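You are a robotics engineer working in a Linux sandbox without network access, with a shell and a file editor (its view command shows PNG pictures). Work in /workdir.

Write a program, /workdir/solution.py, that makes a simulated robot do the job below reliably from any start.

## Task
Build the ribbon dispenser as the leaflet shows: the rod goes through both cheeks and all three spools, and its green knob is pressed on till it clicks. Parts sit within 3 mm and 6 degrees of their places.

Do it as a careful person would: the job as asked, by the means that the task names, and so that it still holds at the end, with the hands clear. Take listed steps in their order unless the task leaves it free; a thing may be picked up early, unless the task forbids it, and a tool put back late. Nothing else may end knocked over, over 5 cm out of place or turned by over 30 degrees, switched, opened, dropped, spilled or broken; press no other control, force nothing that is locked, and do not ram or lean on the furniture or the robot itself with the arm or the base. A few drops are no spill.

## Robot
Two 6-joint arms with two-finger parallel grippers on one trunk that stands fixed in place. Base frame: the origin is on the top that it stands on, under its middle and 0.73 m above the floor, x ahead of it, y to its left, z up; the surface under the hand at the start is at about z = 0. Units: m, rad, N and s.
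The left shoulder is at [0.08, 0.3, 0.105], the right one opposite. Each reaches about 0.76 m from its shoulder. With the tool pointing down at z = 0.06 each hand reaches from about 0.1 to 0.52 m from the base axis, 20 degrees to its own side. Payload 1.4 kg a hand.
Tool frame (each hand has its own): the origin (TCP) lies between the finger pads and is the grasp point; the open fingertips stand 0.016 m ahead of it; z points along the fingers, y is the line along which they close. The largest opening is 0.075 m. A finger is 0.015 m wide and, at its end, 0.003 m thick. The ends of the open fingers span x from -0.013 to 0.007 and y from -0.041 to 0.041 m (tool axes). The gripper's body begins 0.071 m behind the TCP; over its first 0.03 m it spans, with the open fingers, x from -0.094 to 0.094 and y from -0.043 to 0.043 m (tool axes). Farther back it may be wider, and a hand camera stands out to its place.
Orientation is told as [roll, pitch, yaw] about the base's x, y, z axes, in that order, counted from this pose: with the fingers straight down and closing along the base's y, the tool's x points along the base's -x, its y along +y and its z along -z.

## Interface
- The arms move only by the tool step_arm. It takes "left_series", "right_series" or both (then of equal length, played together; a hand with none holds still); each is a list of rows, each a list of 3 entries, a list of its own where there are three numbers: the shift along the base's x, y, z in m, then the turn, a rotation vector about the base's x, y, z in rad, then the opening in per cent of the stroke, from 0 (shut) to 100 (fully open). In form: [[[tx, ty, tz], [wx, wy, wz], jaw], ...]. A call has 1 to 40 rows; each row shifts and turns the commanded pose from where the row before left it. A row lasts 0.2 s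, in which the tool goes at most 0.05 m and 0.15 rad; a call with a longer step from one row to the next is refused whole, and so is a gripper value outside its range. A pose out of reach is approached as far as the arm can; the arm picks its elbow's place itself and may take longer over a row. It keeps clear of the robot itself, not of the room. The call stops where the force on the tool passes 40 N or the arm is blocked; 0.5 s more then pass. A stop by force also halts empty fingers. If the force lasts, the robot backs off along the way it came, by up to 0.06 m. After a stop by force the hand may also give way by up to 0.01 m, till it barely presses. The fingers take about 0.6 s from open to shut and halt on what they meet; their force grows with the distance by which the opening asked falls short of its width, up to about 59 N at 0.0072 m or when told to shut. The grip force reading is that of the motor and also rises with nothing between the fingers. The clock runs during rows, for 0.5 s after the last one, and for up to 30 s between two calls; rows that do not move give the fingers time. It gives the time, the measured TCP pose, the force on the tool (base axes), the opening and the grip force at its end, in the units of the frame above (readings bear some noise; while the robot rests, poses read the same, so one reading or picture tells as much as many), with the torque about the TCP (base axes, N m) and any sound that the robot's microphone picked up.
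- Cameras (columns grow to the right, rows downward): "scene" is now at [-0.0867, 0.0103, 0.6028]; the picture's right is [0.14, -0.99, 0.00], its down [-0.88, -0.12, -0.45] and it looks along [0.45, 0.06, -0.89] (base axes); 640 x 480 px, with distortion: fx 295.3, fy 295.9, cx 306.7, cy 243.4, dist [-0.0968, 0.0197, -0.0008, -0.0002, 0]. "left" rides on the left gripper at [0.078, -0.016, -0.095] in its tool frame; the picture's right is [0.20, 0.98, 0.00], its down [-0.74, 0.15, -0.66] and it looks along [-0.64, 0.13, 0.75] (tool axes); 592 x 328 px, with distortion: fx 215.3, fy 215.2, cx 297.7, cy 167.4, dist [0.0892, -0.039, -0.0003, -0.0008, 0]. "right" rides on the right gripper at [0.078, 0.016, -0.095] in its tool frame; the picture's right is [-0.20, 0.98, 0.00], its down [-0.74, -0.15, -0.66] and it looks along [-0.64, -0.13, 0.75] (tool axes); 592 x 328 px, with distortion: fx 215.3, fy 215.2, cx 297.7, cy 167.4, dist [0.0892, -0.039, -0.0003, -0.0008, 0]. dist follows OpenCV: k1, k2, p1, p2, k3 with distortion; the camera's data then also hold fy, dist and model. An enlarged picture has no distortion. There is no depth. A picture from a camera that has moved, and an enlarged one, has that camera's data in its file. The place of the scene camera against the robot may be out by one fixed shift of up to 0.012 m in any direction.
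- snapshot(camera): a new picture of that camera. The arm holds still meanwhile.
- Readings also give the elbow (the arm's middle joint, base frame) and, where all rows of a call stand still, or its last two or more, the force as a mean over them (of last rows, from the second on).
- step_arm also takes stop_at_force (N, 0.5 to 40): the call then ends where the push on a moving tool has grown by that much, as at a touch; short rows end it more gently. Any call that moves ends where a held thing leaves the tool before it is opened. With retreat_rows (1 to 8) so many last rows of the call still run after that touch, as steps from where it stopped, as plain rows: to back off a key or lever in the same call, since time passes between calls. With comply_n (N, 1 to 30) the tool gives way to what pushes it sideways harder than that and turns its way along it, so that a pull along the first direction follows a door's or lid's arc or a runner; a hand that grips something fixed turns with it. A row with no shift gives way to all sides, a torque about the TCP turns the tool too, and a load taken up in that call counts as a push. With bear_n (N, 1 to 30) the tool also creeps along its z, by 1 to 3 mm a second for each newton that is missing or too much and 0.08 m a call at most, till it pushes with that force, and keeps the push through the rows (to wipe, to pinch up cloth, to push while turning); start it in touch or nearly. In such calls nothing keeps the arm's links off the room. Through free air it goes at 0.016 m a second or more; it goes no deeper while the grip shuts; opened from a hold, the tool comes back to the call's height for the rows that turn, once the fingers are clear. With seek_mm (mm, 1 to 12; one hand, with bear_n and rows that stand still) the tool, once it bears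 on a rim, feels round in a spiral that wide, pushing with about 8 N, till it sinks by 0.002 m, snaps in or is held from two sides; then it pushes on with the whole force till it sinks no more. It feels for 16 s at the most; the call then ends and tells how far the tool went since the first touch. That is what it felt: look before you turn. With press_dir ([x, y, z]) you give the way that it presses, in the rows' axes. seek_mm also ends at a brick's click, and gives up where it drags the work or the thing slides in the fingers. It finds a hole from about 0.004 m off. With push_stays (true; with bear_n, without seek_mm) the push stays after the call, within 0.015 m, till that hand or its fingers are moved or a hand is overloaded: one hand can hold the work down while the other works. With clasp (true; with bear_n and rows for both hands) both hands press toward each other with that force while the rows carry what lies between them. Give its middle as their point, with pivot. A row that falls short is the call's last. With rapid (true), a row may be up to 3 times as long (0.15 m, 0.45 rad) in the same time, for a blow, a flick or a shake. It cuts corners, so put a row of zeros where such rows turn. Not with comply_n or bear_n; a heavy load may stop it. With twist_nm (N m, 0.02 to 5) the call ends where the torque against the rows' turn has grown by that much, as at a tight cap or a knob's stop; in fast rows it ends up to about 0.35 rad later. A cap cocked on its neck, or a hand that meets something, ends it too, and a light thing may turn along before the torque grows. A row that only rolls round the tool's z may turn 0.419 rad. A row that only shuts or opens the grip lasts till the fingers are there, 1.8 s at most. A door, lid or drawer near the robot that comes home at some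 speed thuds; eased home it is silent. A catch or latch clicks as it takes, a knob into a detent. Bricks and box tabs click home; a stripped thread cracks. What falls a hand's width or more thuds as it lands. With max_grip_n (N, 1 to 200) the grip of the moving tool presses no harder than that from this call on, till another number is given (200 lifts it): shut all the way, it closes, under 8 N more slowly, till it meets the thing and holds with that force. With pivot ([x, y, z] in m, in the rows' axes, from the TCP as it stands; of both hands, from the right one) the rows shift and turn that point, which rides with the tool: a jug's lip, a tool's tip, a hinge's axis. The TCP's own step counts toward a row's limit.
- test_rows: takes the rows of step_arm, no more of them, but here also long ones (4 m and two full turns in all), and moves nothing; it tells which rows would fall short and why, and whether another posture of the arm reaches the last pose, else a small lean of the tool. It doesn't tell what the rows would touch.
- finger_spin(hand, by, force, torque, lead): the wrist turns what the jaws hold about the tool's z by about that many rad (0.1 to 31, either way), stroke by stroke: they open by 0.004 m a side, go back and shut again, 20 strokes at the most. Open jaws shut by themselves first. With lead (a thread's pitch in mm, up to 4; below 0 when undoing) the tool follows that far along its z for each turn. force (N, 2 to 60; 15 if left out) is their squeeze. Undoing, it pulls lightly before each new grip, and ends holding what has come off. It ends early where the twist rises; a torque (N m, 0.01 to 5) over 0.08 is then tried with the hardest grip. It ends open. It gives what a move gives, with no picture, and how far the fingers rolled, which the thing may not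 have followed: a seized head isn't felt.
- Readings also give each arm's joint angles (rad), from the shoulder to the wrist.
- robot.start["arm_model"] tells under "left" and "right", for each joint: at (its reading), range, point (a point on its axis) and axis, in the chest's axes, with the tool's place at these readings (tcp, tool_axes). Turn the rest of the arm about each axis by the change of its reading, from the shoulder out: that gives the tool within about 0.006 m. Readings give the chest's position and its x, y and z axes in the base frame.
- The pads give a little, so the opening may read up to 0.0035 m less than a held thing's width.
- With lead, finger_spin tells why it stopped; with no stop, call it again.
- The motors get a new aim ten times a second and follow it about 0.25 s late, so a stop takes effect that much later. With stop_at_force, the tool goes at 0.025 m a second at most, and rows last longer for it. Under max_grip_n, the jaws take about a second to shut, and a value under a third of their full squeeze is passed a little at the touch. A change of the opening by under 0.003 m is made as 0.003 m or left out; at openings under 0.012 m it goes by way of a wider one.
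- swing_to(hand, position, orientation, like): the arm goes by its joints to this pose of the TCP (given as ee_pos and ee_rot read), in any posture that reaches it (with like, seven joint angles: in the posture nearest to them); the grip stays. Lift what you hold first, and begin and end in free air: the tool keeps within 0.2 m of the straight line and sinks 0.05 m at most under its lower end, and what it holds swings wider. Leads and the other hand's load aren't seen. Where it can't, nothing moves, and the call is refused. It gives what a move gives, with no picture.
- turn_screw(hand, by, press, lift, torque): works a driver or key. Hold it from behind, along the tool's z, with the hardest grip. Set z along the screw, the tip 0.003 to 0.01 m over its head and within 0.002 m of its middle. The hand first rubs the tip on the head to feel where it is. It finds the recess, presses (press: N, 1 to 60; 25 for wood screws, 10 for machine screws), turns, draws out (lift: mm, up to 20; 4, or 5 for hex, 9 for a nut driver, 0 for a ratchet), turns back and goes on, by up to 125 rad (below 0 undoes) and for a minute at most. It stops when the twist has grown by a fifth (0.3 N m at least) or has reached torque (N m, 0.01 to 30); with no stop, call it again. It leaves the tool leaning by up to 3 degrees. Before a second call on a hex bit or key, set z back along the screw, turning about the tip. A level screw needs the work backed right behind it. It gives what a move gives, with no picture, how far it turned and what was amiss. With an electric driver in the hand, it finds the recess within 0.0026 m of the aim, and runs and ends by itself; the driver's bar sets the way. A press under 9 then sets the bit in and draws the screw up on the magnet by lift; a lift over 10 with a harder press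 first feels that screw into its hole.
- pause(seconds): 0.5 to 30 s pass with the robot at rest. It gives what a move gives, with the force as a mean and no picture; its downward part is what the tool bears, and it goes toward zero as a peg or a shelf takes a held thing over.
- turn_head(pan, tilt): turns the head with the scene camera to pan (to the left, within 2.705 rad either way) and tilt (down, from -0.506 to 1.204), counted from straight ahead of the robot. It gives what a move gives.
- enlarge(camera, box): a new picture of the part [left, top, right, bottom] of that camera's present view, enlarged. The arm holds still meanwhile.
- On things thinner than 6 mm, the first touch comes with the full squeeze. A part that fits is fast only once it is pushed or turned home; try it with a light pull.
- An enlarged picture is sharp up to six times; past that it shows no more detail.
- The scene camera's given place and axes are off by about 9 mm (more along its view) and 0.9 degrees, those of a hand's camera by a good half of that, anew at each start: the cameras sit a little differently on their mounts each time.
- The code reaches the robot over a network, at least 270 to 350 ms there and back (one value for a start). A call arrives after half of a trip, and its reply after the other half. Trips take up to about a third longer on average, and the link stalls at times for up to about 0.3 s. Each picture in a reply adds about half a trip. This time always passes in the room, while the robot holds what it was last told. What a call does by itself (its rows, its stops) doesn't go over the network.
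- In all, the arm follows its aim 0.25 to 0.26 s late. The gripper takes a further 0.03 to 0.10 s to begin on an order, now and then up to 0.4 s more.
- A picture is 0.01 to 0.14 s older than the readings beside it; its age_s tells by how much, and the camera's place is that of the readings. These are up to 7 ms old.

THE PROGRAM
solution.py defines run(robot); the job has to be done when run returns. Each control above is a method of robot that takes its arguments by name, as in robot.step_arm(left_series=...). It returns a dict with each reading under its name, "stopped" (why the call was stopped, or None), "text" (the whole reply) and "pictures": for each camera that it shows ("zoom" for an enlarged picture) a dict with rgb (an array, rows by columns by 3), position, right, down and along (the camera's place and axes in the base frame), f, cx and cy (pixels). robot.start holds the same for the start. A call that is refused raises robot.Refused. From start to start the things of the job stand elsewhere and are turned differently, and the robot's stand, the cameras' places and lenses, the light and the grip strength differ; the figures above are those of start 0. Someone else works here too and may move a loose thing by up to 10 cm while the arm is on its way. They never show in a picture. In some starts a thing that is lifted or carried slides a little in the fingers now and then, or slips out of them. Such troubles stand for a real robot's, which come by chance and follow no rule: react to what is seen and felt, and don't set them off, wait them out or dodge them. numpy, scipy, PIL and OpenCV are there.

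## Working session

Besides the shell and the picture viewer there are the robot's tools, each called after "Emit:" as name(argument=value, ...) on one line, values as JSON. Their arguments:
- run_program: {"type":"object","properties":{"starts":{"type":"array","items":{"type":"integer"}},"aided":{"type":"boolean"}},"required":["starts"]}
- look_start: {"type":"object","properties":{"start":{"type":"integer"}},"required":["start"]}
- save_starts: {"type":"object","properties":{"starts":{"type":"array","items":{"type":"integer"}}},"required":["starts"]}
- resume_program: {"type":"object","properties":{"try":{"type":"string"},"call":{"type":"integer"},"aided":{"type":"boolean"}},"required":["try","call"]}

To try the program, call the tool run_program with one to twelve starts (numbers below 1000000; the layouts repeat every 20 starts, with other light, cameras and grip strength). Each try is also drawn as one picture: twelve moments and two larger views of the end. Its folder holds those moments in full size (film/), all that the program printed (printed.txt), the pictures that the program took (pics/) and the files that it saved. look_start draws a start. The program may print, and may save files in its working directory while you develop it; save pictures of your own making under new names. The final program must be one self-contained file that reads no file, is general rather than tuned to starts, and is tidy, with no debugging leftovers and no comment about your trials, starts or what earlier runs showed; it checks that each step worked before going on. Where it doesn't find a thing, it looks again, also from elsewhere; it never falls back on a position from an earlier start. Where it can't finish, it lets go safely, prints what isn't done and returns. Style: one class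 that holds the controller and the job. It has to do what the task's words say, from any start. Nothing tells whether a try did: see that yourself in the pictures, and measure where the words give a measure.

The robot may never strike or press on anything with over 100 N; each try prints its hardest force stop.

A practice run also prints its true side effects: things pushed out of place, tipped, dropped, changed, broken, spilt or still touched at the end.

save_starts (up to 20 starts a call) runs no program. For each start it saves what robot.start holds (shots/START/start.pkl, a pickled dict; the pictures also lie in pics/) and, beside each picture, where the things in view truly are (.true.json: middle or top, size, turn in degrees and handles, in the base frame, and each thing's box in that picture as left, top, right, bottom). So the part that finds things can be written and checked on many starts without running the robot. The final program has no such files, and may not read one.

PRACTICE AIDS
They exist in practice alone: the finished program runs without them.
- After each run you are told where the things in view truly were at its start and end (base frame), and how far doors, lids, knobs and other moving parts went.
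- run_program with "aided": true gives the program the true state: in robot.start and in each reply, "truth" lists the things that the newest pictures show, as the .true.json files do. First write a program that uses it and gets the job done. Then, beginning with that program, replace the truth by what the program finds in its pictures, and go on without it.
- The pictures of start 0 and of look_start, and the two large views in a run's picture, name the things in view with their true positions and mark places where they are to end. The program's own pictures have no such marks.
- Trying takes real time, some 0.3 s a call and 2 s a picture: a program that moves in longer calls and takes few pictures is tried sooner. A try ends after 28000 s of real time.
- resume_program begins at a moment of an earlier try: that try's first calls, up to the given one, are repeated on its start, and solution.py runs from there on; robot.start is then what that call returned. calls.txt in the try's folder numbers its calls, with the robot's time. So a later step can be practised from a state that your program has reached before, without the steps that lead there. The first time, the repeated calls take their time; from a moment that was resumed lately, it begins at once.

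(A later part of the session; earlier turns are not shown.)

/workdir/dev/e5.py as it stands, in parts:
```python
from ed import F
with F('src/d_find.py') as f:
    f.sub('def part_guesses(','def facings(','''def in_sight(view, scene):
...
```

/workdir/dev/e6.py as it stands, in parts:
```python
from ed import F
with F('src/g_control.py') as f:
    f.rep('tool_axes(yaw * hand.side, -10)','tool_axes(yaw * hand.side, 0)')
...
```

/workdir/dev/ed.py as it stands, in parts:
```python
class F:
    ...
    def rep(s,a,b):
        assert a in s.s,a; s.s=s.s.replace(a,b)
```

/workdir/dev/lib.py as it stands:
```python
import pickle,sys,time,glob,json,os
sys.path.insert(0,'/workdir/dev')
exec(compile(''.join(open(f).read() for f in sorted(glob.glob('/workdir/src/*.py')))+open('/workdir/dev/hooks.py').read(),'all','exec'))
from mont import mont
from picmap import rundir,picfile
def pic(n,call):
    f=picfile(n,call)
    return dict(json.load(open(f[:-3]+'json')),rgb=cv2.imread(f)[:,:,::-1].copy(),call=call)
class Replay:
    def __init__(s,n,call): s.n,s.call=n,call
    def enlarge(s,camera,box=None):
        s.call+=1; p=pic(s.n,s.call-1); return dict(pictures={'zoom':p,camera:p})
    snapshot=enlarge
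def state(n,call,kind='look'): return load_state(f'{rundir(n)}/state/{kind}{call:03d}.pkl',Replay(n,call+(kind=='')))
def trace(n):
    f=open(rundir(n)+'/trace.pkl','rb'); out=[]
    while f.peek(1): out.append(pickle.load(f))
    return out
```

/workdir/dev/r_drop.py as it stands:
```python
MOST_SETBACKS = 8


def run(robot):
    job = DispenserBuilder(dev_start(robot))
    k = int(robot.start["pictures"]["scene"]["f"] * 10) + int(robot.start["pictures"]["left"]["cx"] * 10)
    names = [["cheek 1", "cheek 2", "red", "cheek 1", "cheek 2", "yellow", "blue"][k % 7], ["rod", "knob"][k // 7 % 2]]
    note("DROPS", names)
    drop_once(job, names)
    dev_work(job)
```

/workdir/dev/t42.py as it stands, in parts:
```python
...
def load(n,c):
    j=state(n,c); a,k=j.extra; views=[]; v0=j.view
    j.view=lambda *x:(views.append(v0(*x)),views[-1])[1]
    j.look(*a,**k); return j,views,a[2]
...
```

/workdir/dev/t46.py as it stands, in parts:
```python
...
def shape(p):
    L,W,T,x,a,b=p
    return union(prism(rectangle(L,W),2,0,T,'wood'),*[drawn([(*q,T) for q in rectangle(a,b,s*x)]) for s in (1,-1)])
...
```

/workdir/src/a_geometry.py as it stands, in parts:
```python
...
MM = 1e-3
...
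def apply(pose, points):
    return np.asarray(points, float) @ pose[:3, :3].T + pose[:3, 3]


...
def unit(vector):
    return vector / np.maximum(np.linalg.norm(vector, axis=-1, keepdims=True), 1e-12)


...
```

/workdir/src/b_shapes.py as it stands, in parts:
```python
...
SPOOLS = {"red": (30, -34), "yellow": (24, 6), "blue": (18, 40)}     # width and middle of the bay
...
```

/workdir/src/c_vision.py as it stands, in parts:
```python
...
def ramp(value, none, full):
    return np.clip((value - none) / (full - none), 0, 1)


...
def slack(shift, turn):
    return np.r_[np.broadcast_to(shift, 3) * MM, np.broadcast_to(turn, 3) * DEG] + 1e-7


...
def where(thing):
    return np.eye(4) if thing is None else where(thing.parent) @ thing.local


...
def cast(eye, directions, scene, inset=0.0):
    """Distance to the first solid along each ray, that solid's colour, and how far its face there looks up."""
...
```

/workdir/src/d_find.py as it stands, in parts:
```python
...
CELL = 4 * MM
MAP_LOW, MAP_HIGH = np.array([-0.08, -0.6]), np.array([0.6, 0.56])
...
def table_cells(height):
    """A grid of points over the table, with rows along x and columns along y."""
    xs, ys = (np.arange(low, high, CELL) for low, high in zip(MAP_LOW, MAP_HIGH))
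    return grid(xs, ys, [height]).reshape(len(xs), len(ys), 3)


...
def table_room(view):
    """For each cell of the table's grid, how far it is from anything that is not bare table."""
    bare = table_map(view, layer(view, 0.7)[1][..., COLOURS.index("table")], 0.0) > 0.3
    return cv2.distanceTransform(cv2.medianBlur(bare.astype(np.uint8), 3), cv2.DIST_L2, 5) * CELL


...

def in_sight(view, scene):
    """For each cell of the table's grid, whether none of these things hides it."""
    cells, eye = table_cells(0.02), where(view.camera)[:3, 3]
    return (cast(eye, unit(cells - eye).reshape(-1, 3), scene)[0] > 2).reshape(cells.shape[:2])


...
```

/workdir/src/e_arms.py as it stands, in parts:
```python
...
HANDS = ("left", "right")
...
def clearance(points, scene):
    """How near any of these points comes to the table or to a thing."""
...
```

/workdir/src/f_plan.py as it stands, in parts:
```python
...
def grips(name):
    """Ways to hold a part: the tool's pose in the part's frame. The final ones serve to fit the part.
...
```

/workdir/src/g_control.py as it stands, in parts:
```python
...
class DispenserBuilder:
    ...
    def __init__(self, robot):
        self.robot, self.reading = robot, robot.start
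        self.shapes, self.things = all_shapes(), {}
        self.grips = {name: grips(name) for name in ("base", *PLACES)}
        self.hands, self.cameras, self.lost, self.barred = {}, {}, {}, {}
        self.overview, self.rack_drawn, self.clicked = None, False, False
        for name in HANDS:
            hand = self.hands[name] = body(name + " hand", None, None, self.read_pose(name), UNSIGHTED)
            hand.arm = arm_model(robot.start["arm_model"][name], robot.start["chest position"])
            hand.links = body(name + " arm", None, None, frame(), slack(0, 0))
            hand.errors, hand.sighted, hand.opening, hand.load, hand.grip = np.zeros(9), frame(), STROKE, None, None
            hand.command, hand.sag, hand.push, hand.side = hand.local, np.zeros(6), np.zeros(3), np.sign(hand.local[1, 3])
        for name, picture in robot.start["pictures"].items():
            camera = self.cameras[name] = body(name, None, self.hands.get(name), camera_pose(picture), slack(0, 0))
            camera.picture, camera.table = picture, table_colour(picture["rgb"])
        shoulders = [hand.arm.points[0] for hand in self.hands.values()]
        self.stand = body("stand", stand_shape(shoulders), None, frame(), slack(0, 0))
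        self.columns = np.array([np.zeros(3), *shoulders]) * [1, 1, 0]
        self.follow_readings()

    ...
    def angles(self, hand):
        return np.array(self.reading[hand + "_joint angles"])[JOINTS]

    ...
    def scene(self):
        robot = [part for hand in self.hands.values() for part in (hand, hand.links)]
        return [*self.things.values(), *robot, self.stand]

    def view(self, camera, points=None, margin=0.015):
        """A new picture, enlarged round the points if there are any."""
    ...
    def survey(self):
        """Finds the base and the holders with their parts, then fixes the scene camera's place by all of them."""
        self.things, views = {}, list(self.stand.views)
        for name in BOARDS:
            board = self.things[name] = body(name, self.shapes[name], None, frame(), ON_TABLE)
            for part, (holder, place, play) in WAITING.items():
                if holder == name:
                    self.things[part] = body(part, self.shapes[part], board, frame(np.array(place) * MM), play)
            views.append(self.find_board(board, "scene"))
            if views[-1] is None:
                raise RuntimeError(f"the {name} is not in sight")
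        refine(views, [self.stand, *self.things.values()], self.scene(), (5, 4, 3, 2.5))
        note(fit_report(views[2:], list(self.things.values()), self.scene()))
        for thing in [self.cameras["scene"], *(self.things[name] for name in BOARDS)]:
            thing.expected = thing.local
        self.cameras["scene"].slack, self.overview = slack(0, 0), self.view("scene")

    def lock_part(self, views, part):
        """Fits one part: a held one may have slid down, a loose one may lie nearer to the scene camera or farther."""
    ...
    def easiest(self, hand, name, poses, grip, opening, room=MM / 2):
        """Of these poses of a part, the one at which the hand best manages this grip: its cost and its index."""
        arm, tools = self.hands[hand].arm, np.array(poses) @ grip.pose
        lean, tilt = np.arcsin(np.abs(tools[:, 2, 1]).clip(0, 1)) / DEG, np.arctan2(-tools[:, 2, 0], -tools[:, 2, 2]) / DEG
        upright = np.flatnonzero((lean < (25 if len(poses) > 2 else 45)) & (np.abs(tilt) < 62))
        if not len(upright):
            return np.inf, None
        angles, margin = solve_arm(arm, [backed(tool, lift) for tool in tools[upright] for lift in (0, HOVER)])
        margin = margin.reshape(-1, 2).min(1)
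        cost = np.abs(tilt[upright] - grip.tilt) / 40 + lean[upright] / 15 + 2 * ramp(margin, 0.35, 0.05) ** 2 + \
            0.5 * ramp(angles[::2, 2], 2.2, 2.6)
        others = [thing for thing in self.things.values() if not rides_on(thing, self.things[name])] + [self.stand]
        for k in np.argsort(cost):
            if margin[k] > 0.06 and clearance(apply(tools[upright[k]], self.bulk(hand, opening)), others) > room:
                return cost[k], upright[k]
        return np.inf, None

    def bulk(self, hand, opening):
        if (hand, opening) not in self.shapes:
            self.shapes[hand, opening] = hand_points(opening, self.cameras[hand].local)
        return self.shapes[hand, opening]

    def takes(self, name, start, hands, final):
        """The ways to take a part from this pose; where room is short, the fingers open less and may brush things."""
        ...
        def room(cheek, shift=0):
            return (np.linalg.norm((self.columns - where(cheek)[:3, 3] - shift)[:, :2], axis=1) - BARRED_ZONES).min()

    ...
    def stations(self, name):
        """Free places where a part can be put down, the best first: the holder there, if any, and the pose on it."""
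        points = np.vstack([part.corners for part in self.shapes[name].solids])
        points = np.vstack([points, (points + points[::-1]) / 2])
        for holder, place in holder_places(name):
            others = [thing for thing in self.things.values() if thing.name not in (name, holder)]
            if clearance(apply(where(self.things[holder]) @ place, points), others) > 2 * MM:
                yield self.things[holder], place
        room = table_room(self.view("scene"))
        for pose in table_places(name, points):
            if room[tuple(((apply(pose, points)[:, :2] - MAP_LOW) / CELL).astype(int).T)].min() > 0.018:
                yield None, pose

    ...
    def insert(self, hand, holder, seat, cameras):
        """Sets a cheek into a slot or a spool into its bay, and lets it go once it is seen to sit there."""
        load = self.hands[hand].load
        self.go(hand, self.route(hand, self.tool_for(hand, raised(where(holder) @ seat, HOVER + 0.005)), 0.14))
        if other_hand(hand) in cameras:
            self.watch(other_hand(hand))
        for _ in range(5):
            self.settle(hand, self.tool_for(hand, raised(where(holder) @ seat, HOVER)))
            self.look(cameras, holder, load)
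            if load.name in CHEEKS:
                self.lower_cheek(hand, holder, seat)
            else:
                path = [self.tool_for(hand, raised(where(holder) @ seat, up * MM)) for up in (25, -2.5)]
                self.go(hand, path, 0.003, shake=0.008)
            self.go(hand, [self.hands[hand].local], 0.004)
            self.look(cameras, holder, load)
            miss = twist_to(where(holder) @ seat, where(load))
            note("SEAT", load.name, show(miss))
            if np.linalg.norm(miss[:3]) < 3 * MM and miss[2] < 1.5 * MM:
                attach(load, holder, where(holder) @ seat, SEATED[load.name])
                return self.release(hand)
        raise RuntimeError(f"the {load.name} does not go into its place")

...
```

View /workdir/my/a.png

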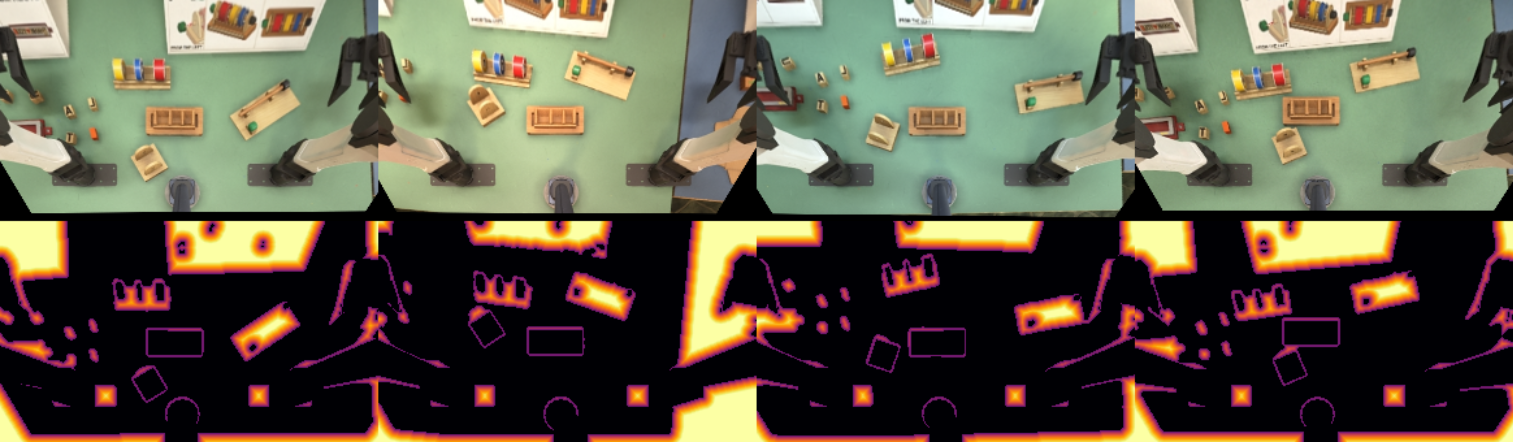

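```bash
cd /workdir/dev && cat ed.py | head -20; cat > e.py <<'E'
from ed import F
with F('src/d_find.py') as f:
    f.rep('''def in_sight(view, scene):
    """For each cell of the table's grid, whether none of these things hides it."""
    cells, eye = table_cells(0.02), where(view.camera)[:3, 3]
    return (cast(eye, unit(cells - eye).reshape(-1, 3), scene)[0] > 2).reshape(cells.shape[:2])
''','''def in_sight(view, scene, height=0.02):
    """For each cell of the table's grid, whether none of these things hides it."""
    cells, eye = table_cells(height), where(view.camera)[:3, 3]
    return (cast(eye, unit(cells - eye).reshape(-1, 3), scene)[0] > 2).reshape(cells.shape[:2])


def clutter_heights(view, scene):
    """Things that are no part of the job, as heights on the table's grid: the wider they are, the higher they may be."""
    strange = (table_room(view) == 0) * cv2.erode(in_sight(view, scene, 0).astype(np.uint8), np.ones((7, 7)))
    return 2.5 * CELL * cv2.distanceTransform(strange, cv2.DIST_L2, 5)


def on_map(values, points):
    """What a map of the table's grid holds under these points."""
    cells = np.clip(((points[..., :2] - MAP_LOW) / CELL).round().astype(int), 0, np.array(values.shape) - 1)
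    return values[cells[..., 0], cells[..., 1]]
''')
with F('src/g_control.py') as f:
    f.rep('self.overview, self.rack_drawn, self.clicked = None, False, False','self.overview, self.clutter, self.rack_drawn, self.clicked = None, None, False, False')
    f.rep('''self.overview = slack(0, 0), self.view("scene")
''','''self.overview = slack(0, 0), self.view("scene")
        self.clutter = clutter_heights(self.overview, self.scene())
''')
    f.rep('''        cost = np.abs(tilt[upright] - grip.tilt) / 40 + lean[upright] / 15 + 2 * ramp(margin, 0.35, 0.05) ** 2 + \\
            0.5 * ramp(angles[::2, 2], 2.2, 2.6)
''','''        points = np.array([apply(tool, self.bulk(hand, opening)) for tool in tools[upright]])
        cost = np.abs(tilt[upright] - grip.tilt) / 40 + lean[upright] / 15 + 2 * ramp(margin, 0.35, 0.05) ** 2 + \\
            0.5 * ramp(angles[::2, 2], 2.2, 2.6) + 3 * ramp((on_map(self.clutter, points) - points[..., 2]).max(1), 0, 0.02)
''')
    f.rep('clearance(apply(tools[upright[k]], self.bulk(hand, opening)), others) > room','clearance(points[k], others) > room')
    f.rep('if room[tuple(((apply(pose, points)[:, :2] - MAP_LOW) / CELL).astype(int).T)].min() > 0.018:','if on_map(room, apply(pose, points)).min() > 0.018:')
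    f.rep('''            if np.linalg.norm(miss[:3]) < 3 * MM and miss[2] < 1.5 * MM:
''','''            settles = load.name in SPOOLS and np.linalg.norm(miss[:2]) < 1.5 * MM and miss[2] < 6 * MM
            if settles or np.linalg.norm(miss[:3]) < 3 * MM and miss[2] < 1.5 * MM:
''')
E
python3 e.py; cat > t81.py <<'E'
from lib import *
j=state('43.200',477,''); j0=state('43.200',36,''); j.clutter=clutter_heights(j0.overview,j0.scene())
j.grips={k:grips(k) for k in j.grips}; j.meets_body=lambda *a:False
name='rod'; p=where(j.things[name])
for t in sorted(j.takes(name,p,HANDS,False),key=lambda t:t.cost):
    tool=t.start@t.grip.pose; pts=apply(tool,j.bulk(t.hand,t.opening)); d=on_map(j.clutter,pts)-pts[:,2]; k=np.argmax(d-(on_map(j.clutter,pts)==0)); print('   ',t.hand,[g is t.grip for g in j.grips[name]].index(True),'%.1f'%t.cost,t.opening,tool[:3,3]/MM,tool[:3,2],d[k]/MM,pts[k]/MM)
print(j.clutter[125:150,int((0.6-.17)/CELL)]/MM, MAP_LOW[0]+125*CELL)
for t in json.load(open(glob.glob('/workdir/shots/0/pics/*scene.true.json')[0])):
    if 'leaflet' in str(t): print(t)
E
python3 t81.py
```

```text
class F:
    def __init__(s,p): s.p='/workdir/'+p; s.s=open(s.p).read()
    def __enter__(s): return s
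    def __exit__(s,*a):
        if a[0] is None: open(s.p,'w').write(s.s)
    def sub(s,a,b,new):
        i=s.s.index(a); j=s.s.index(b,i+1) if b else len(s.s); s.s=s.s[:i]+new+s.s[j:]
    def rep(s,a,b):
        assert a in s.s,a; s.s=s.s.replace(a,b)
    left 3 1.3 0.032 [ 392.65 -112.77   22.37] [ 0.32 -0.21 -0.92] -15.950193532075385 [ 469.17 -107.46  105.95]
    right 3 1.3 0.032 [ 392.65 -112.77   22.37] [ 0.32 -0.21 -0.92] -15.950193532075385 [ 469.17 -107.46  105.95]
    right 5 1.4 0.032 [ 391.12 -111.74   21.61] [ 0.32 -0.21 -0.92] -127.73836255324314 [ 442.29 -142.3   147.74]
    left 4 1.7 0.032 [ 390.29 -111.19   21.03] [ 0.51 -0.34 -0.79] -77.45359661570043 [447.12 -92.7  117.45]
    right 4 1.7 0.032 [ 390.29 -111.19   21.03] [ 0.51 -0.34 -0.79] -77.45359661570043 [447.12 -92.7  117.45]
    right 6 1.8 0.032 [ 394.43 -113.96   22.85] [ 0.04 -0.02 -1.  ] -11.014179335896337 [ 478.47 -166.53  121.01]
    right 14 1.9 0.032 [ 373.68 -100.06   21.76] [ 0.04 -0.02 -1.  ] -61.65912901334175 [ 454.58 -149.31  111.66]
    left 11 1.9 0.032 [371.9  -98.87  21.28] [ 0.32 -0.21 -0.92] -64.85706424776843 [448.42 -93.57 104.86]
    right 11 1.9 0.032 [371.9  -98.87  21.28] [ 0.32 -0.21 -0.92] -64.85706424776843 [448.42 -93.57 104.86]
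    right 13 1.9 0.032 [370.36 -97.84  20.51] [ 0.32 -0.21 -0.92] -4.620727485868958 [ 363.21 -114.71    4.62]
    right 18 2.1 0.032 [354.59 -87.28  20.75] [ 0.04 -0.02 -1.  ] -28.5514482316013 [451.83 -95.84  78.55]
    right 10 2.1 0.032 [ 374.19 -102.91   21.66] [ 0.13  0.12 -0.98] -10.888153923933011 [ 465.54 -119.68   86.8 ]
    right 22 2.2 0.032 [352.93 -86.17  20.66] [ 0.04 -0.02 -1.  ] -118.10575485162184 [ 444.3  -146.49  138.11]
    left 19 2.6 0.032 [351.15 -84.97  20.19] [ 0.32 -0.21 -0.92] -2.4558139817405165 [340.31 -99.38   2.46]
    right 19 2.6 0.032 [351.15 -84.97  20.19] [ 0.32 -0.21 -0.92] -2.4558139817405165 [340.31 -99.38   2.46]
    right 21 2.6 0.032 [349.61 -83.94  19.42] [ 0.32 -0.21 -0.92] -3.5276011817942514 [ 342.46 -100.81    3.53]
    right 2 3.8 0.032 [ 396.09 -115.08   22.94] [ 0.04 -0.02 -1.  ] 63.20029220987086 [ 493.33 -123.64   80.74]
    right 12 4.8 0.018000000000000002 [369.54 -97.29  19.94] [ 0.51 -0.34 -0.79] -2.5572897210988583 [ 366.44 -108.45    2.56]
    right 1 4.9 0.032 [ 398.44 -118.93   21.88] [-0.16  0.3  -0.94] 115.35904880502859 [ 506.81 -142.19   64.64]
    right 23 4.9 0.032 [356.4  -88.49  20.46] [-0.25  0.17 -0.95] 6.621159082960598 [ 475.66 -167.49   93.38]
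    right 9 5.5 0.032 [ 377.69 -105.03   20.79] [-0.16  0.3  -0.94] 70.25458568515683 [ 484.38 -125.1    53.68]
    right 17 5.8 0.032 [357.99 -89.55  19.86] [-0.25  0.17 -0.95] 45.08337911457923 [ 467.36 -106.24   44.92]
    left 18 10.2 0.018000000000000002 [356.9  -83.89  20.03] [-0.16 -0.31 -0.94] 21.482408912013224 [463.54 -79.93  58.52]
[  0.     0.     0.     0.     0.    10.    20.    30.    40.    50.    60.    70.    80.    90.   100.   110.   120.   130.   140.   150.   160.   170.   180.   183.94 181.97] 0.42
```

```bash
cd /workdir && python3 dev/build.py dev/r_drop.py
```

```text
2294 lines
```

Emit:
run_program(starts=[204,205,206,207,208,209,210,211,212,213], aided=true)

```text
start 204: the program ran to its end; ended at 955 s after 583 calls; force stops 0; side effects: none; picture: runs/044_start204/film.png
truly, at the start (base frame, m): dispenser base middle [0.257, -0.007, 0.018], turned 53.0 degrees; red ribbon spool middle [0.4, 0.036, 0.036], turned 96.0 degrees; yellow ribbon spool middle [0.388, 0.151, 0.036], turned 96.0 degrees; blue ribbon spool middle [0.394, 0.095, 0.036], turned 96.0 degrees; dispenser cheek middle [0.222, 0.176, 0.037], turned 6.0 degrees; dispenser cheek middle [0.273, 0.181, 0.037], turned 6.0 degrees; dispenser rod middle [0.344, -0.237, 0.023], turned -66.0 degrees; end knob middle [0.273, -0.185, 0.022], turned 117.0 degrees; letter l type block middle [0.338, 0.296, 0.012], turned -74.0 degrees; letter a type block middle [0.313, 0.364, 0.012], turned -70.0 degrees; rod rest middle [0.319, -0.242, 0.012], turned -70.0 degrees; lock wedge middle [0.248, 0.289, 0.011], turned -76.0 degrees; letter t type block middle [0.233, 0.358, 0.012], turned -95.0 degrees; letter u type block middle [0.355, 0.467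, 0.012], turned -156.0 degrees; slotted rack middle [0.248, 0.179, 0.008], turned -84.0 degrees; spool rest middle [0.394, 0.091, 0.009], turned -84.0 degrees
truly, at the end (base frame, m): dispenser base middle [0.217, 0.024, 0.018], turned -89.0 degrees; red ribbon spool middle [0.216, 0.058, 0.048], turned -179.0 degrees; yellow ribbon spool middle [0.217, 0.018, 0.048], turned -129.0 degrees; blue ribbon spool middle [0.218, -0.016, 0.048], turned -179.0 degrees; dispenser cheek middle [0.219, -0.042, 0.04], turned 91.0 degrees; dispenser cheek middle [0.216, 0.09, 0.04], turned -89.0 degrees; dispenser rod middle [0.217, 0.019, 0.048], turned 1.0 degrees; end knob middle [0.216, 0.107, 0.048], turned 1.0 degrees; letter t type block middle [0.233, 0.358, 0.012], turned -95.0 degrees; letter a type block middle [0.313, 0.364, 0.012], turned -70.0 degrees; lock wedge middle [0.248, 0.289, 0.011], turned -76.0 degrees; letter u type block middle [0.355, 0.467, 0.012], turned -156.0 degrees; letter l type block middle [0.338, 0.296, 0.012], turned -74.0 degrees; letter h type block middle [0.353, 0.557, 0.012], turned -92.0 degrees; rod rest middle [0.32, -0.242, 0.012], turned -71.0 degrees; slotted rack middle [0.247, 0.179, 0.008], turned -83.0 degrees
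Setback: the base is not where it was.
Setback: the cheek 1 has left the hand.
Setback: the knob has left the hand.
The dispenser is built.

start 205: the program ran to its end; ended at 1252 s after 772 calls; force stops 0; side effects: none; picture: runs/044_start205/film.png
truly, at the start (base frame, m): dispenser base middle [0.238, -0.103, 0.018], turned 35.0 degrees; red ribbon spool middle [0.425, 0.031, 0.036], turned 102.0 degrees; yellow ribbon spool middle [0.401, 0.145, 0.036], turned 102.0 degrees; blue ribbon spool middle [0.412, 0.09, 0.036], turned 102.0 degrees; dispenser cheek middle [0.158, 0.177, 0.037], turned -19.0 degrees; dispenser cheek middle [0.207, 0.161, 0.037], turned -19.0 degrees; dispenser rod middle [0.333, -0.335, 0.023], turned -76.0 degrees; end knob middle [0.271, -0.272, 0.022], turned 107.0 degrees; letter l type block middle [0.365, 0.283, 0.012], turned -77.0 degrees; letter a type block middle [0.343, 0.353, 0.012], turned -73.0 degrees; rod rest middle [0.308, -0.337, 0.012], turned -79.0 degrees; lock wedge middle [0.275, 0.281, 0.011], turned -79.0 degrees; letter t type block middle [0.264, 0.351, 0.012], turned -98.0 degrees; letter u type block middle [0.391, 0.454, 0.012], turned -159.0 degrees; spool rest middle [0.413, 0.086, 0.009], turned -78.0 degrees; letter h type block middle [0.395, 0.544, 0.012], turned -95.0 degrees
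truly, at the end (base frame, m): dispenser base middle [0.219, 0.009, 0.018], turned -91.0 degrees; red ribbon spool middle [0.219, 0.043, 0.048], turned 179.0 degrees; yellow ribbon spool middle [0.219, 0.003, 0.048], turned 179.0 degrees; blue ribbon spool middle [0.218, -0.031, 0.048], turned -1.0 degrees; dispenser cheek middle [0.219, 0.075, 0.04], turned 89.0 degrees; dispenser cheek middle [0.218, -0.057, 0.04], turned -91.0 degrees; dispenser rod middle [0.219, 0.001, 0.048], turned 180.0 degrees; end knob middle [0.107, -0.302, 0.012], turned -1.0 degrees; letter t type block middle [0.274, 0.349, 0.012], turned -86.0 degrees; rod rest middle [0.293, -0.334, 0.012], turned -80.0 degrees; lock wedge middle [0.275, 0.281, 0.011], turned -79.0 degrees; letter a type block middle [0.343, 0.353, 0.012], turned -73.0 degrees; letter u type block middle [0.391, 0.454, 0.012], turned -159.0 degrees; letter l type block middle [0.365, 0.283, 0.012], turned -77.0 degrees; letter h type block middle [0.395, 0.544, 0.012], turned -95.0 degrees; slotted rack middle [0.182, 0.169, 0.008], turned -109.0 degrees
Setback: the cheek 2 has left the hand.
Setback: the knob has left the hand.
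Setback: the fingers missed the knob.
Setback: the knob is not where it seemed to be.
Setback: the knob is not where it seemed to be.
Setback: negative dimensions are not allowed.
Setback: negative dimensions are not allowed.
Setback: the knob is not where it seemed to be.
Not done: knob.

start 206: the program ran to its end; ended at 932 s after 544 calls; force stops 0; side effects: none; picture: runs/044_start206/film.png
truly, at the start (base frame, m): dispenser base middle [0.266, 0.013, 0.018], turned 106.0 degrees; red ribbon spool middle [0.411, 0.036, 0.036], turned 93.0 degrees; yellow ribbon spool middle [0.405, 0.151, 0.036], turned 93.0 degrees; blue ribbon spool middle [0.408, 0.096, 0.036], turned 93.0 degrees; dispenser cheek middle [0.211, 0.186, 0.037], turned 4.0 degrees; dispenser cheek middle [0.263, 0.19, 0.037], turned 4.0 degrees; dispenser rod middle [0.426, -0.195, 0.023], turned -52.0 degrees; end knob middle [0.345, -0.163, 0.022], turned 131.0 degrees; letter l type block middle [0.337, 0.364, 0.012], turned -73.0 degrees; rod rest middle [0.404, -0.207, 0.012], turned -56.0 degrees; lock wedge middle [0.248, 0.357, 0.011], turned -75.0 degrees; letter a type block middle [0.312, 0.432, 0.012], turned -69.0 degrees; slotted rack middle [0.237, 0.188, 0.008], turned -86.0 degrees; spool rest middle [0.408, 0.092, 0.009], turned -87.0 degrees; letter u type block middle [0.353, 0.536, 0.012], turned -155.0 degrees; dispenser leaflet middle [0.601, -0.056, 0.133], turned -87.0 degrees
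truly, at the end (base frame, m): dispenser base middle [0.22, 0.016, 0.018], turned -90.0 degrees; red ribbon spool middle [0.22, 0.05, 0.048], turned 180.0 degrees; yellow ribbon spool middle [0.22, 0.01, 0.048], turned 180.0 degrees; blue ribbon spool middle [0.22, -0.024, 0.048], turned 0.0 degrees; dispenser cheek middle [0.219, -0.05, 0.04], turned 90.0 degrees; dispenser cheek middle [0.22, 0.082, 0.04], turned 90.0 degrees; dispenser rod middle [0.22, 0.011, 0.048], turned 180.0 degrees; end knob middle [0.22, 0.099, 0.048], turned 180.0 degrees; letter t type block middle [0.232, 0.426, 0.012], turned -94.0 degrees; lock wedge middle [0.248, 0.357, 0.011], turned -75.0 degrees; letter a type block middle [0.312, 0.432, 0.012], turned -69.0 degrees; letter l type block middle [0.337, 0.364, 0.012], turned -73.0 degrees; letter u type block middle [0.353, 0.536, 0.012], turned -155.0 degrees; slotted rack middle [0.236, 0.188, 0.008], turned -85.0 degrees; letter h type block middle [0.35, 0.626, 0.012], turned -91.0 degrees; rod rest middle [0.404, -0.208, 0.012], turned -55.0 degrees
Setback: the blue has left the hand.
Setback: the rod has left the hand.
The dispenser is built.

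start 207: the program ran to its end; ended at 1298 s after 467 calls; force stops 0; side effects: none; picture: runs/044_start207/film.png
truly, at the start (base frame, m): dispenser base middle [0.212, -0.048, 0.018], turned -112.0 degrees; red ribbon spool middle [0.334, -0.041, 0.036], turned 81.0 degrees; yellow ribbon spool middle [0.351, 0.074, 0.036], turned 81.0 degrees; blue ribbon spool middle [0.343, 0.018, 0.036], turned 81.0 degrees; dispenser cheek middle [0.122, 0.134, 0.037], turned -15.0 degrees; dispenser cheek middle [0.172, 0.12, 0.037], turned -15.0 degrees; dispenser rod middle [0.23, -0.34, 0.023], turned -105.0 degrees; end knob middle [0.207, -0.255, 0.022], turned 78.0 degrees; letter a type block middle [0.299, 0.311, 0.012], turned -79.0 degrees; letter l type block middle [0.312, 0.24, 0.012], turned -83.0 degrees; rod rest middle [0.207, -0.329, 0.012], turned -109.0 degrees; letter u type block middle [0.358, 0.406, 0.012], turned -165.0 degrees; letter t type block middle [0.219, 0.319, 0.012], turned -104.0 degrees; lock wedge middle [0.223, 0.248, 0.011], turned -85.0 degrees; letter h type block middle [0.372, 0.495, 0.012], turned -101.0 degrees; type leaflet middle [0.586, 0.495, 0.133], turned -95.0 degrees
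truly, at the end (base frame, m): dispenser base middle [0.244, 0.016, 0.018], turned -96.0 degrees; red ribbon spool middle [0.248, 0.05, 0.048], turned 174.0 degrees; yellow ribbon spool middle [0.244, 0.01, 0.048], turned 174.0 degrees; blue ribbon spool middle [0.24, -0.025, 0.048], turned 174.0 degrees; dispenser cheek middle [0.251, 0.081, 0.04], turned 84.0 degrees; dispenser cheek middle [0.237, -0.05, 0.04], turned -96.0 degrees; dispenser rod middle [0.18, -0.312, 0.011], turned -48.0 degrees; end knob middle [0.207, -0.256, 0.022], turned 98.0 degrees; rod rest middle [0.207, -0.33, 0.012], turned -108.0 degrees; letter t type block middle [0.219, 0.319, 0.012], turned -104.0 degrees; letter a type block middle [0.299, 0.311, 0.012], turned -79.0 degrees; letter u type block middle [0.358, 0.406, 0.012], turned -165.0 degrees; lock wedge middle [0.223, 0.248, 0.011], turned -85.0 degrees; letter h type block middle [0.372, 0.495, 0.012], turned -101.0 degrees; letter l type block middle [0.312, 0.24, 0.012], turned -83.0 degrees; slotted rack middle [0.146, 0.128, 0.008], turned -106.0 degrees
Setback: the blue has left the hand.
Setback: the rod has left the hand.
Setback: the rod is not where it was.
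Setback: the rod is not where it was.
Setback: the rod is not where it was.
Setback: the rod is not where it was.
Setback: the rod is not where it was.
Setback: the rod is not where it was.
Not done: rod, knob.

start 208: the program ran to its end; ended at 913 s after 562 calls; force stops 0; side effects: none; picture: runs/044_start208/film.png
truly, at the start (base frame, m): dispenser base middle [0.192, -0.125, 0.018], turned -30.0 degrees; red ribbon spool middle [0.342, 0.111, 0.036], turned 98.0 degrees; yellow ribbon spool middle [0.325, 0.226, 0.036], turned 98.0 degrees; blue ribbon spool middle [0.333, 0.17, 0.036], turned 98.0 degrees; dispenser cheek middle [0.121, 0.074, 0.037], turned 23.0 degrees; dispenser cheek middle [0.169, 0.094, 0.037], turned 23.0 degrees; dispenser rod middle [0.4, -0.203, 0.023], turned -74.0 degrees; end knob middle [0.337, -0.143, 0.022], turned 109.0 degrees; letter l type block middle [0.289, 0.281, 0.012], turned -73.0 degrees; rod rest middle [0.375, -0.206, 0.012], turned -78.0 degrees; letter a type block middle [0.262, 0.349, 0.012], turned -69.0 degrees; spool rest middle [0.334, 0.166, 0.009], turned -82.0 degrees; letter u type block middle [0.302, 0.453, 0.012], turned -155.0 degrees; lock wedge middle [0.199, 0.272, 0.011], turned -75.0 degrees; letter t type block middle [0.182, 0.341, 0.012], turned -94.0 degrees; letter h type block middle [0.299, 0.543, 0.012], turned -91.0 degrees
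truly, at the end (base frame, m): dispenser base middle [0.251, 0.027, 0.018], turned -90.0 degrees; red ribbon spool middle [0.251, 0.061, 0.048], turned 6.0 degrees; yellow ribbon spool middle [0.251, 0.021, 0.048], turned -180.0 degrees; blue ribbon spool middle [0.252, -0.013, 0.048], turned 0.0 degrees; dispenser cheek middle [0.252, -0.039, 0.04], turned -90.0 degrees; dispenser cheek middle [0.251, 0.093, 0.04], turned 90.0 degrees; dispenser rod middle [0.251, 0.022, 0.048], turned 0.0 degrees; end knob middle [0.251, 0.11, 0.048], turned -180.0 degrees; letter t type block middle [0.182, 0.341, 0.012], turned -94.0 degrees; letter a type block middle [0.262, 0.349, 0.012], turned -69.0 degrees; letter u type block middle [0.302, 0.453, 0.012], turned -155.0 degrees; lock wedge middle [0.199, 0.272, 0.011], turned -75.0 degrees; letter l type block middle [0.289, 0.281, 0.012], turned -73.0 degrees; letter h type block middle [0.299, 0.543, 0.012], turned -91.0 degrees; rod rest middle [0.376, -0.206, 0.012], turned -77.0 degrees; spool rest middle [0.334, 0.167, 0.009], turned -82.0 degrees
Setback: the yellow has left the hand.
Setback: the rod has left the hand.
Setback: the rod has left the hand.
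The dispenser is built.

start 209: the program ran to its end; ended at 784 s after 443 calls; force stops 0; side effects: none; picture: runs/044_start209/film.png
truly, at the start (base frame, m): dispenser base middle [0.188, -0.015, 0.018], turned 134.0 degrees; red ribbon spool middle [0.399, 0.101, 0.036], turned 90.0 degrees; yellow ribbon spool middle [0.4, 0.217, 0.036], turned 90.0 degrees; blue ribbon spool middle [0.399, 0.161, 0.036], turned 90.0 degrees; dispenser cheek middle [0.19, 0.142, 0.037], turned 17.0 degrees; dispenser cheek middle [0.24, 0.157, 0.037], turned 17.0 degrees; dispenser rod middle [0.434, -0.122, 0.023], turned -69.0 degrees; end knob middle [0.366, -0.066, 0.022], turned 113.0 degrees; letter l type block middle [0.327, 0.357, 0.012], turned -73.0 degrees; spool rest middle [0.399, 0.157, 0.009], turned -90.0 degrees; letter a type block middle [0.301, 0.425, 0.012], turned -69.0 degrees; lock wedge middle [0.237, 0.349, 0.011], turned -75.0 degrees; rod rest middle [0.409, -0.126, 0.012], turned -73.0 degrees; slotted rack middle [0.215, 0.15, 0.008], turned -73.0 degrees; letter u type block middle [0.343, 0.528, 0.012], turned -155.0 degrees; dispenser leaflet middle [0.59, 0.067, 0.133], turned -82.0 degrees
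truly, at the end (base frame, m): dispenser base middle [0.228, 0.0, 0.018], turned -91.0 degrees; red ribbon spool middle [0.228, 0.035, 0.048], turned 179.0 degrees; yellow ribbon spool middle [0.227, -0.005, 0.048], turned -98.0 degrees; blue ribbon spool middle [0.227, -0.039, 0.048], turned -1.0 degrees; dispenser cheek middle [0.226, -0.065, 0.04], turned 89.0 degrees; dispenser cheek middle [0.229, 0.067, 0.04], turned 89.0 degrees; dispenser rod middle [0.227, -0.005, 0.048], turned 179.0 degrees; end knob middle [0.229, 0.083, 0.048], turned 179.0 degrees; letter t type block middle [0.221, 0.418, 0.012], turned -94.0 degrees; lock wedge middle [0.237, 0.349, 0.011], turned -75.0 degrees; letter a type block middle [0.301, 0.425, 0.012], turned -69.0 degrees; letter l type block middle [0.327, 0.357, 0.012], turned -73.0 degrees; letter u type block middle [0.343, 0.528, 0.012], turned -155.0 degrees; letter h type block middle [0.34, 0.619, 0.012], turned -91.0 degrees; slotted rack middle [0.214, 0.15, 0.008], turned -73.0 degrees; spool rest middle [0.399, 0.157, 0.009], turned -90.0 degrees
Setback: the base has left the hand.
Setback: the cheek 1 has left the hand.
Setback: the rod has left the hand.
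The dispenser is built.

start 210: the program ran to its end; ended at 863 s after 480 calls; force stops 0; side effects: none; picture: runs/044_start210/film.png
truly, at the start (base frame, m): dispenser base middle [0.185, -0.059, 0.018], turned 41.0 degrees; red ribbon spool middle [0.402, 0.218, 0.036], turned 86.0 degrees; yellow ribbon spool middle [0.411, 0.334, 0.036], turned 86.0 degrees; blue ribbon spool middle [0.407, 0.278, 0.036], turned 86.0 degrees; dispenser cheek middle [0.253, 0.166, 0.037], turned -33.0 degrees; dispenser cheek middle [0.296, 0.137, 0.037], turned -33.0 degrees; dispenser rod middle [0.419, -0.204, 0.023], turned -93.0 degrees; end knob middle [0.379, -0.126, 0.022], turned 90.0 degrees; spool rest middle [0.406, 0.274, 0.009], turned -94.0 degrees; letter l type block middle [0.39, 0.392, 0.012], turned -84.0 degrees; rod rest middle [0.395, -0.198, 0.012], turned -97.0 degrees; lock wedge middle [0.3, 0.401, 0.011], turned -86.0 degrees; letter a type block middle [0.377, 0.464, 0.012], turned -80.0 degrees; slotted rack middle [0.275, 0.151, 0.008], turned -123.0 degrees; letter t type block middle [0.297, 0.472, 0.012], turned -105.0 degrees; letter u type block middle [0.436, 0.559, 0.012], turned -166.0 degrees
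truly, at the end (base frame, m): dispenser base middle [0.211, 0.006, 0.018], turned -90.0 degrees; red ribbon spool middle [0.211, 0.04, 0.048], turned -173.0 degrees; yellow ribbon spool middle [0.211, 0.0, 0.048], turned -178.0 degrees; blue ribbon spool middle [0.211, -0.035, 0.048], turned 0.0 degrees; dispenser cheek middle [0.211, 0.071, 0.04], turned 90.0 degrees; dispenser cheek middle [0.211, -0.06, 0.04], turned -90.0 degrees; dispenser rod middle [0.211, -0.001, 0.048], turned 0.0 degrees; end knob middle [0.211, 0.087, 0.048], turned 180.0 degrees; lock wedge middle [0.3, 0.401, 0.011], turned -86.0 degrees; letter t type block middle [0.297, 0.472, 0.012], turned -105.0 degrees; letter a type block middle [0.377, 0.464, 0.012], turned -80.0 degrees; letter l type block middle [0.39, 0.392, 0.012], turned -84.0 degrees; spool rest middle [0.406, 0.274, 0.009], turned -94.0 degrees; slotted rack middle [0.276, 0.151, 0.008], turned -123.0 degrees; letter u type block middle [0.436, 0.559, 0.012], turned -166.0 degrees; rod rest middle [0.396, -0.199, 0.012], turned -97.0 degrees
Setback: the cheek 2 has left the hand.
Setback: the rod has left the hand.
The dispenser is built.

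start 211: the program ran to its end; ended at 798 s after 443 calls; force stops 0; side effects: none; picture: runs/044_start211/film.png
truly, at the start (base frame, m): dispenser base middle [0.108, 0.113, 0.018], turned 4.0 degrees; red ribbon spool middle [0.386, 0.244, 0.036], turned 87.0 degrees; yellow ribbon spool middle [0.391, 0.36, 0.036], turned 87.0 degrees; blue ribbon spool middle [0.388, 0.304, 0.036], turned 87.0 degrees; dispenser cheek middle [0.24, 0.297, 0.037], turned -26.0 degrees; dispenser cheek middle [0.287, 0.275, 0.037], turned -26.0 degrees; dispenser rod middle [0.429, -0.054, 0.023], turned -69.0 degrees; end knob middle [0.36, 0.001, 0.022], turned 114.0 degrees; spool rest middle [0.388, 0.3, 0.009], turned -93.0 degrees; slotted rack middle [0.263, 0.286, 0.008], turned -116.0 degrees; letter l type block middle [0.338, 0.435, 0.012], turned -74.0 degrees; lock wedge middle [0.249, 0.428, 0.011], turned -76.0 degrees; letter a type block middle [0.313, 0.503, 0.012], turned -70.0 degrees; dispenser leaflet middle [0.584, 0.121, 0.133], turned -88.0 degrees; rod rest middle [0.404, -0.058, 0.012], turned -72.0 degrees; letter t type block middle [0.233, 0.497, 0.012], turned -95.0 degrees
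truly, at the end (base frame, m): dispenser base middle [0.218, 0.017, 0.018], turned -90.0 degrees; red ribbon spool middle [0.219, 0.051, 0.048], turned 180.0 degrees; yellow ribbon spool middle [0.218, 0.011, 0.048], turned 0.0 degrees; blue ribbon spool middle [0.218, -0.022, 0.048], turned 0.0 degrees; dispenser cheek middle [0.219, 0.083, 0.04], turned -91.0 degrees; dispenser cheek middle [0.218, -0.048, 0.04], turned -91.0 degrees; dispenser rod middle [0.219, 0.013, 0.048], turned 179.0 degrees; end knob middle [0.22, 0.101, 0.048], turned 0.0 degrees; lock wedge middle [0.249, 0.428, 0.011], turned -76.0 degrees; letter t type block middle [0.233, 0.497, 0.012], turned -95.0 degrees; letter l type block middle [0.338, 0.435, 0.012], turned -74.0 degrees; letter a type block middle [0.313, 0.503, 0.012], turned -70.0 degrees; slotted rack middle [0.263, 0.286, 0.008], turned -116.0 degrees; spool rest middle [0.388, 0.3, 0.009], turned -92.0 degrees; letter u type block middle [0.356, 0.607, 0.012], turned -156.0 degrees; letter h type block middle [0.354, 0.697, 0.012], turned -92.0 degrees
Setback: the yellow has left the hand.
Setback: the rod has left the hand.
The dispenser is built.

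start 212: the program ran to its end; ended at 1291 s after 721 calls; force stops 0; side effects: none; picture: runs/044_start212/film.png
truly, at the start (base frame, m): dispenser base middle [0.254, 0.055, 0.018], turned 64.0 degrees; red ribbon spool middle [0.395, 0.176, 0.036], turned 86.0 degrees; yellow ribbon spool middle [0.404, 0.291, 0.036], turned 86.0 degrees; blue ribbon spool middle [0.4, 0.236, 0.036], turned 86.0 degrees; dispenser cheek middle [0.261, 0.217, 0.037], turned 26.0 degrees; dispenser cheek middle [0.308, 0.239, 0.037], turned 26.0 degrees; dispenser rod middle [0.318, -0.201, 0.023], turned -97.0 degrees; end knob middle [0.284, -0.12, 0.022], turned 86.0 degrees; spool rest middle [0.399, 0.232, 0.009], turned -94.0 degrees; letter l type block middle [0.386, 0.414, 0.012], turned -84.0 degrees; slotted rack middle [0.285, 0.228, 0.008], turned -64.0 degrees; lock wedge middle [0.296, 0.424, 0.011], turned -86.0 degrees; rod rest middle [0.294, -0.193, 0.012], turned -101.0 degrees; letter a type block middle [0.373, 0.486, 0.012], turned -80.0 degrees; letter t type block middle [0.293, 0.495, 0.012], turned -105.0 degrees; dispenser leaflet middle [0.588, 0.099, 0.133], turned -99.0 degrees
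truly, at the end (base frame, m): dispenser base middle [0.22, 0.019, 0.018], turned -89.0 degrees; red ribbon spool middle [0.219, 0.053, 0.048], turned -72.0 degrees; yellow ribbon spool middle [0.22, 0.012, 0.048], turned -27.0 degrees; blue ribbon spool middle [0.221, -0.022, 0.048], turned 1.0 degrees; dispenser cheek middle [0.221, -0.047, 0.04], turned 91.0 degrees; dispenser cheek middle [0.218, 0.084, 0.04], turned 91.0 degrees; dispenser rod middle [0.22, 0.013, 0.048], turned -179.0 degrees; end knob middle [0.218, 0.101, 0.048], turned -179.0 degrees; lock wedge middle [0.296, 0.424, 0.011], turned -86.0 degrees; letter t type block middle [0.293, 0.495, 0.012], turned -105.0 degrees; letter l type block middle [0.386, 0.414, 0.012], turned -84.0 degrees; letter a type block middle [0.373, 0.486, 0.012], turned -80.0 degrees; slotted rack middle [0.287, 0.227, 0.008], turned -62.0 degrees; rod rest middle [0.296, -0.194, 0.012], turned -101.0 degrees; spool rest middle [0.399, 0.232, 0.009], turned -94.0 degrees; letter u type block middle [0.433, 0.58, 0.012], turned -166.0 degrees
Setback: the cheek 1 has left the hand.
Setback: the left hand did not get to its place.
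While putting back: the left hand did not get to its place.
Setback: the cheek 2 lies otherwise than it seemed.
Setback: the knob has left the hand.
Setback: the knob does not find the rod's tip.
The dispenser is built.

start 213: the program ran to its end; ended at 795 s after 509 calls; force stops 0; side effects: none; picture: runs/044_start213/film.png
truly, at the start (base frame, m): dispenser base middle [0.158, 0.051, 0.018], turned 136.0 degrees; red ribbon spool middle [0.421, -0.032, 0.036], turned 78.0 degrees; yellow ribbon spool middle [0.444, 0.082, 0.036], turned 78.0 degrees; blue ribbon spool middle [0.433, 0.027, 0.036], turned 78.0 degrees; dispenser cheek middle [0.28, 0.103, 0.037], turned 5.0 degrees; dispenser cheek middle [0.331, 0.108, 0.037], turned 5.0 degrees; dispenser rod middle [0.394, -0.374, 0.023], turned -103.0 degrees; end knob middle [0.368, -0.29, 0.022], turned 80.0 degrees; letter l type block middle [0.364, 0.257, 0.012], turned -75.0 degrees; letter a type block middle [0.34, 0.326, 0.012], turned -71.0 degrees; rod rest middle [0.371, -0.364, 0.012], turned -106.0 degrees; lock wedge middle [0.275, 0.252, 0.011], turned -77.0 degrees; letter u type block middle [0.385, 0.428, 0.012], turned -157.0 degrees; letter t type block middle [0.261, 0.321, 0.012], turned -96.0 degrees; slotted rack middle [0.305, 0.106, 0.008], turned -85.0 degrees; letter h type block middle [0.384, 0.518, 0.012], turned -93.0 degrees
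truly, at the end (base frame, m): dispenser base middle [0.203, 0.022, 0.018], turned -90.0 degrees; red ribbon spool middle [0.203, 0.056, 0.048], turned 0.0 degrees; yellow ribbon spool middle [0.203, 0.016, 0.048], turned -180.0 degrees; blue ribbon spool middle [0.203, -0.018, 0.048], turned -180.0 degrees; dispenser cheek middle [0.203, -0.044, 0.04], turned 90.0 degrees; dispenser cheek middle [0.203, 0.088, 0.04], turned 90.0 degrees; dispenser rod middle [0.203, 0.015, 0.048], turned 0.0 degrees; end knob middle [0.116, -0.26, 0.012], turned 12.0 degrees; letter t type block middle [0.261, 0.321, 0.012], turned -96.0 degrees; letter a type block middle [0.34, 0.326, 0.012], turned -71.0 degrees; rod rest middle [0.371, -0.364, 0.012], turned -106.0 degrees; lock wedge middle [0.275, 0.252, 0.011], turned -77.0 degrees; letter u type block middle [0.385, 0.428, 0.012], turned -157.0 degrees; letter h type block middle [0.384, 0.518, 0.012], turned -93.0 degrees; letter l type block middle [0.364, 0.257, 0.012], turned -75.0 degrees; slotted rack middle [0.307, 0.106, 0.008], turned -85.0 degrees
Setback: the base has left the hand.
Setback: the red has left the hand.
Setback: the knob has left the hand.
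Setback: the knob is out of reach.
Setback: the knob is out of reach.
Setback: the knob is out of reach.
Setback: the knob is out of reach.
Setback: the knob is out of reach.
Not done: knob.
```

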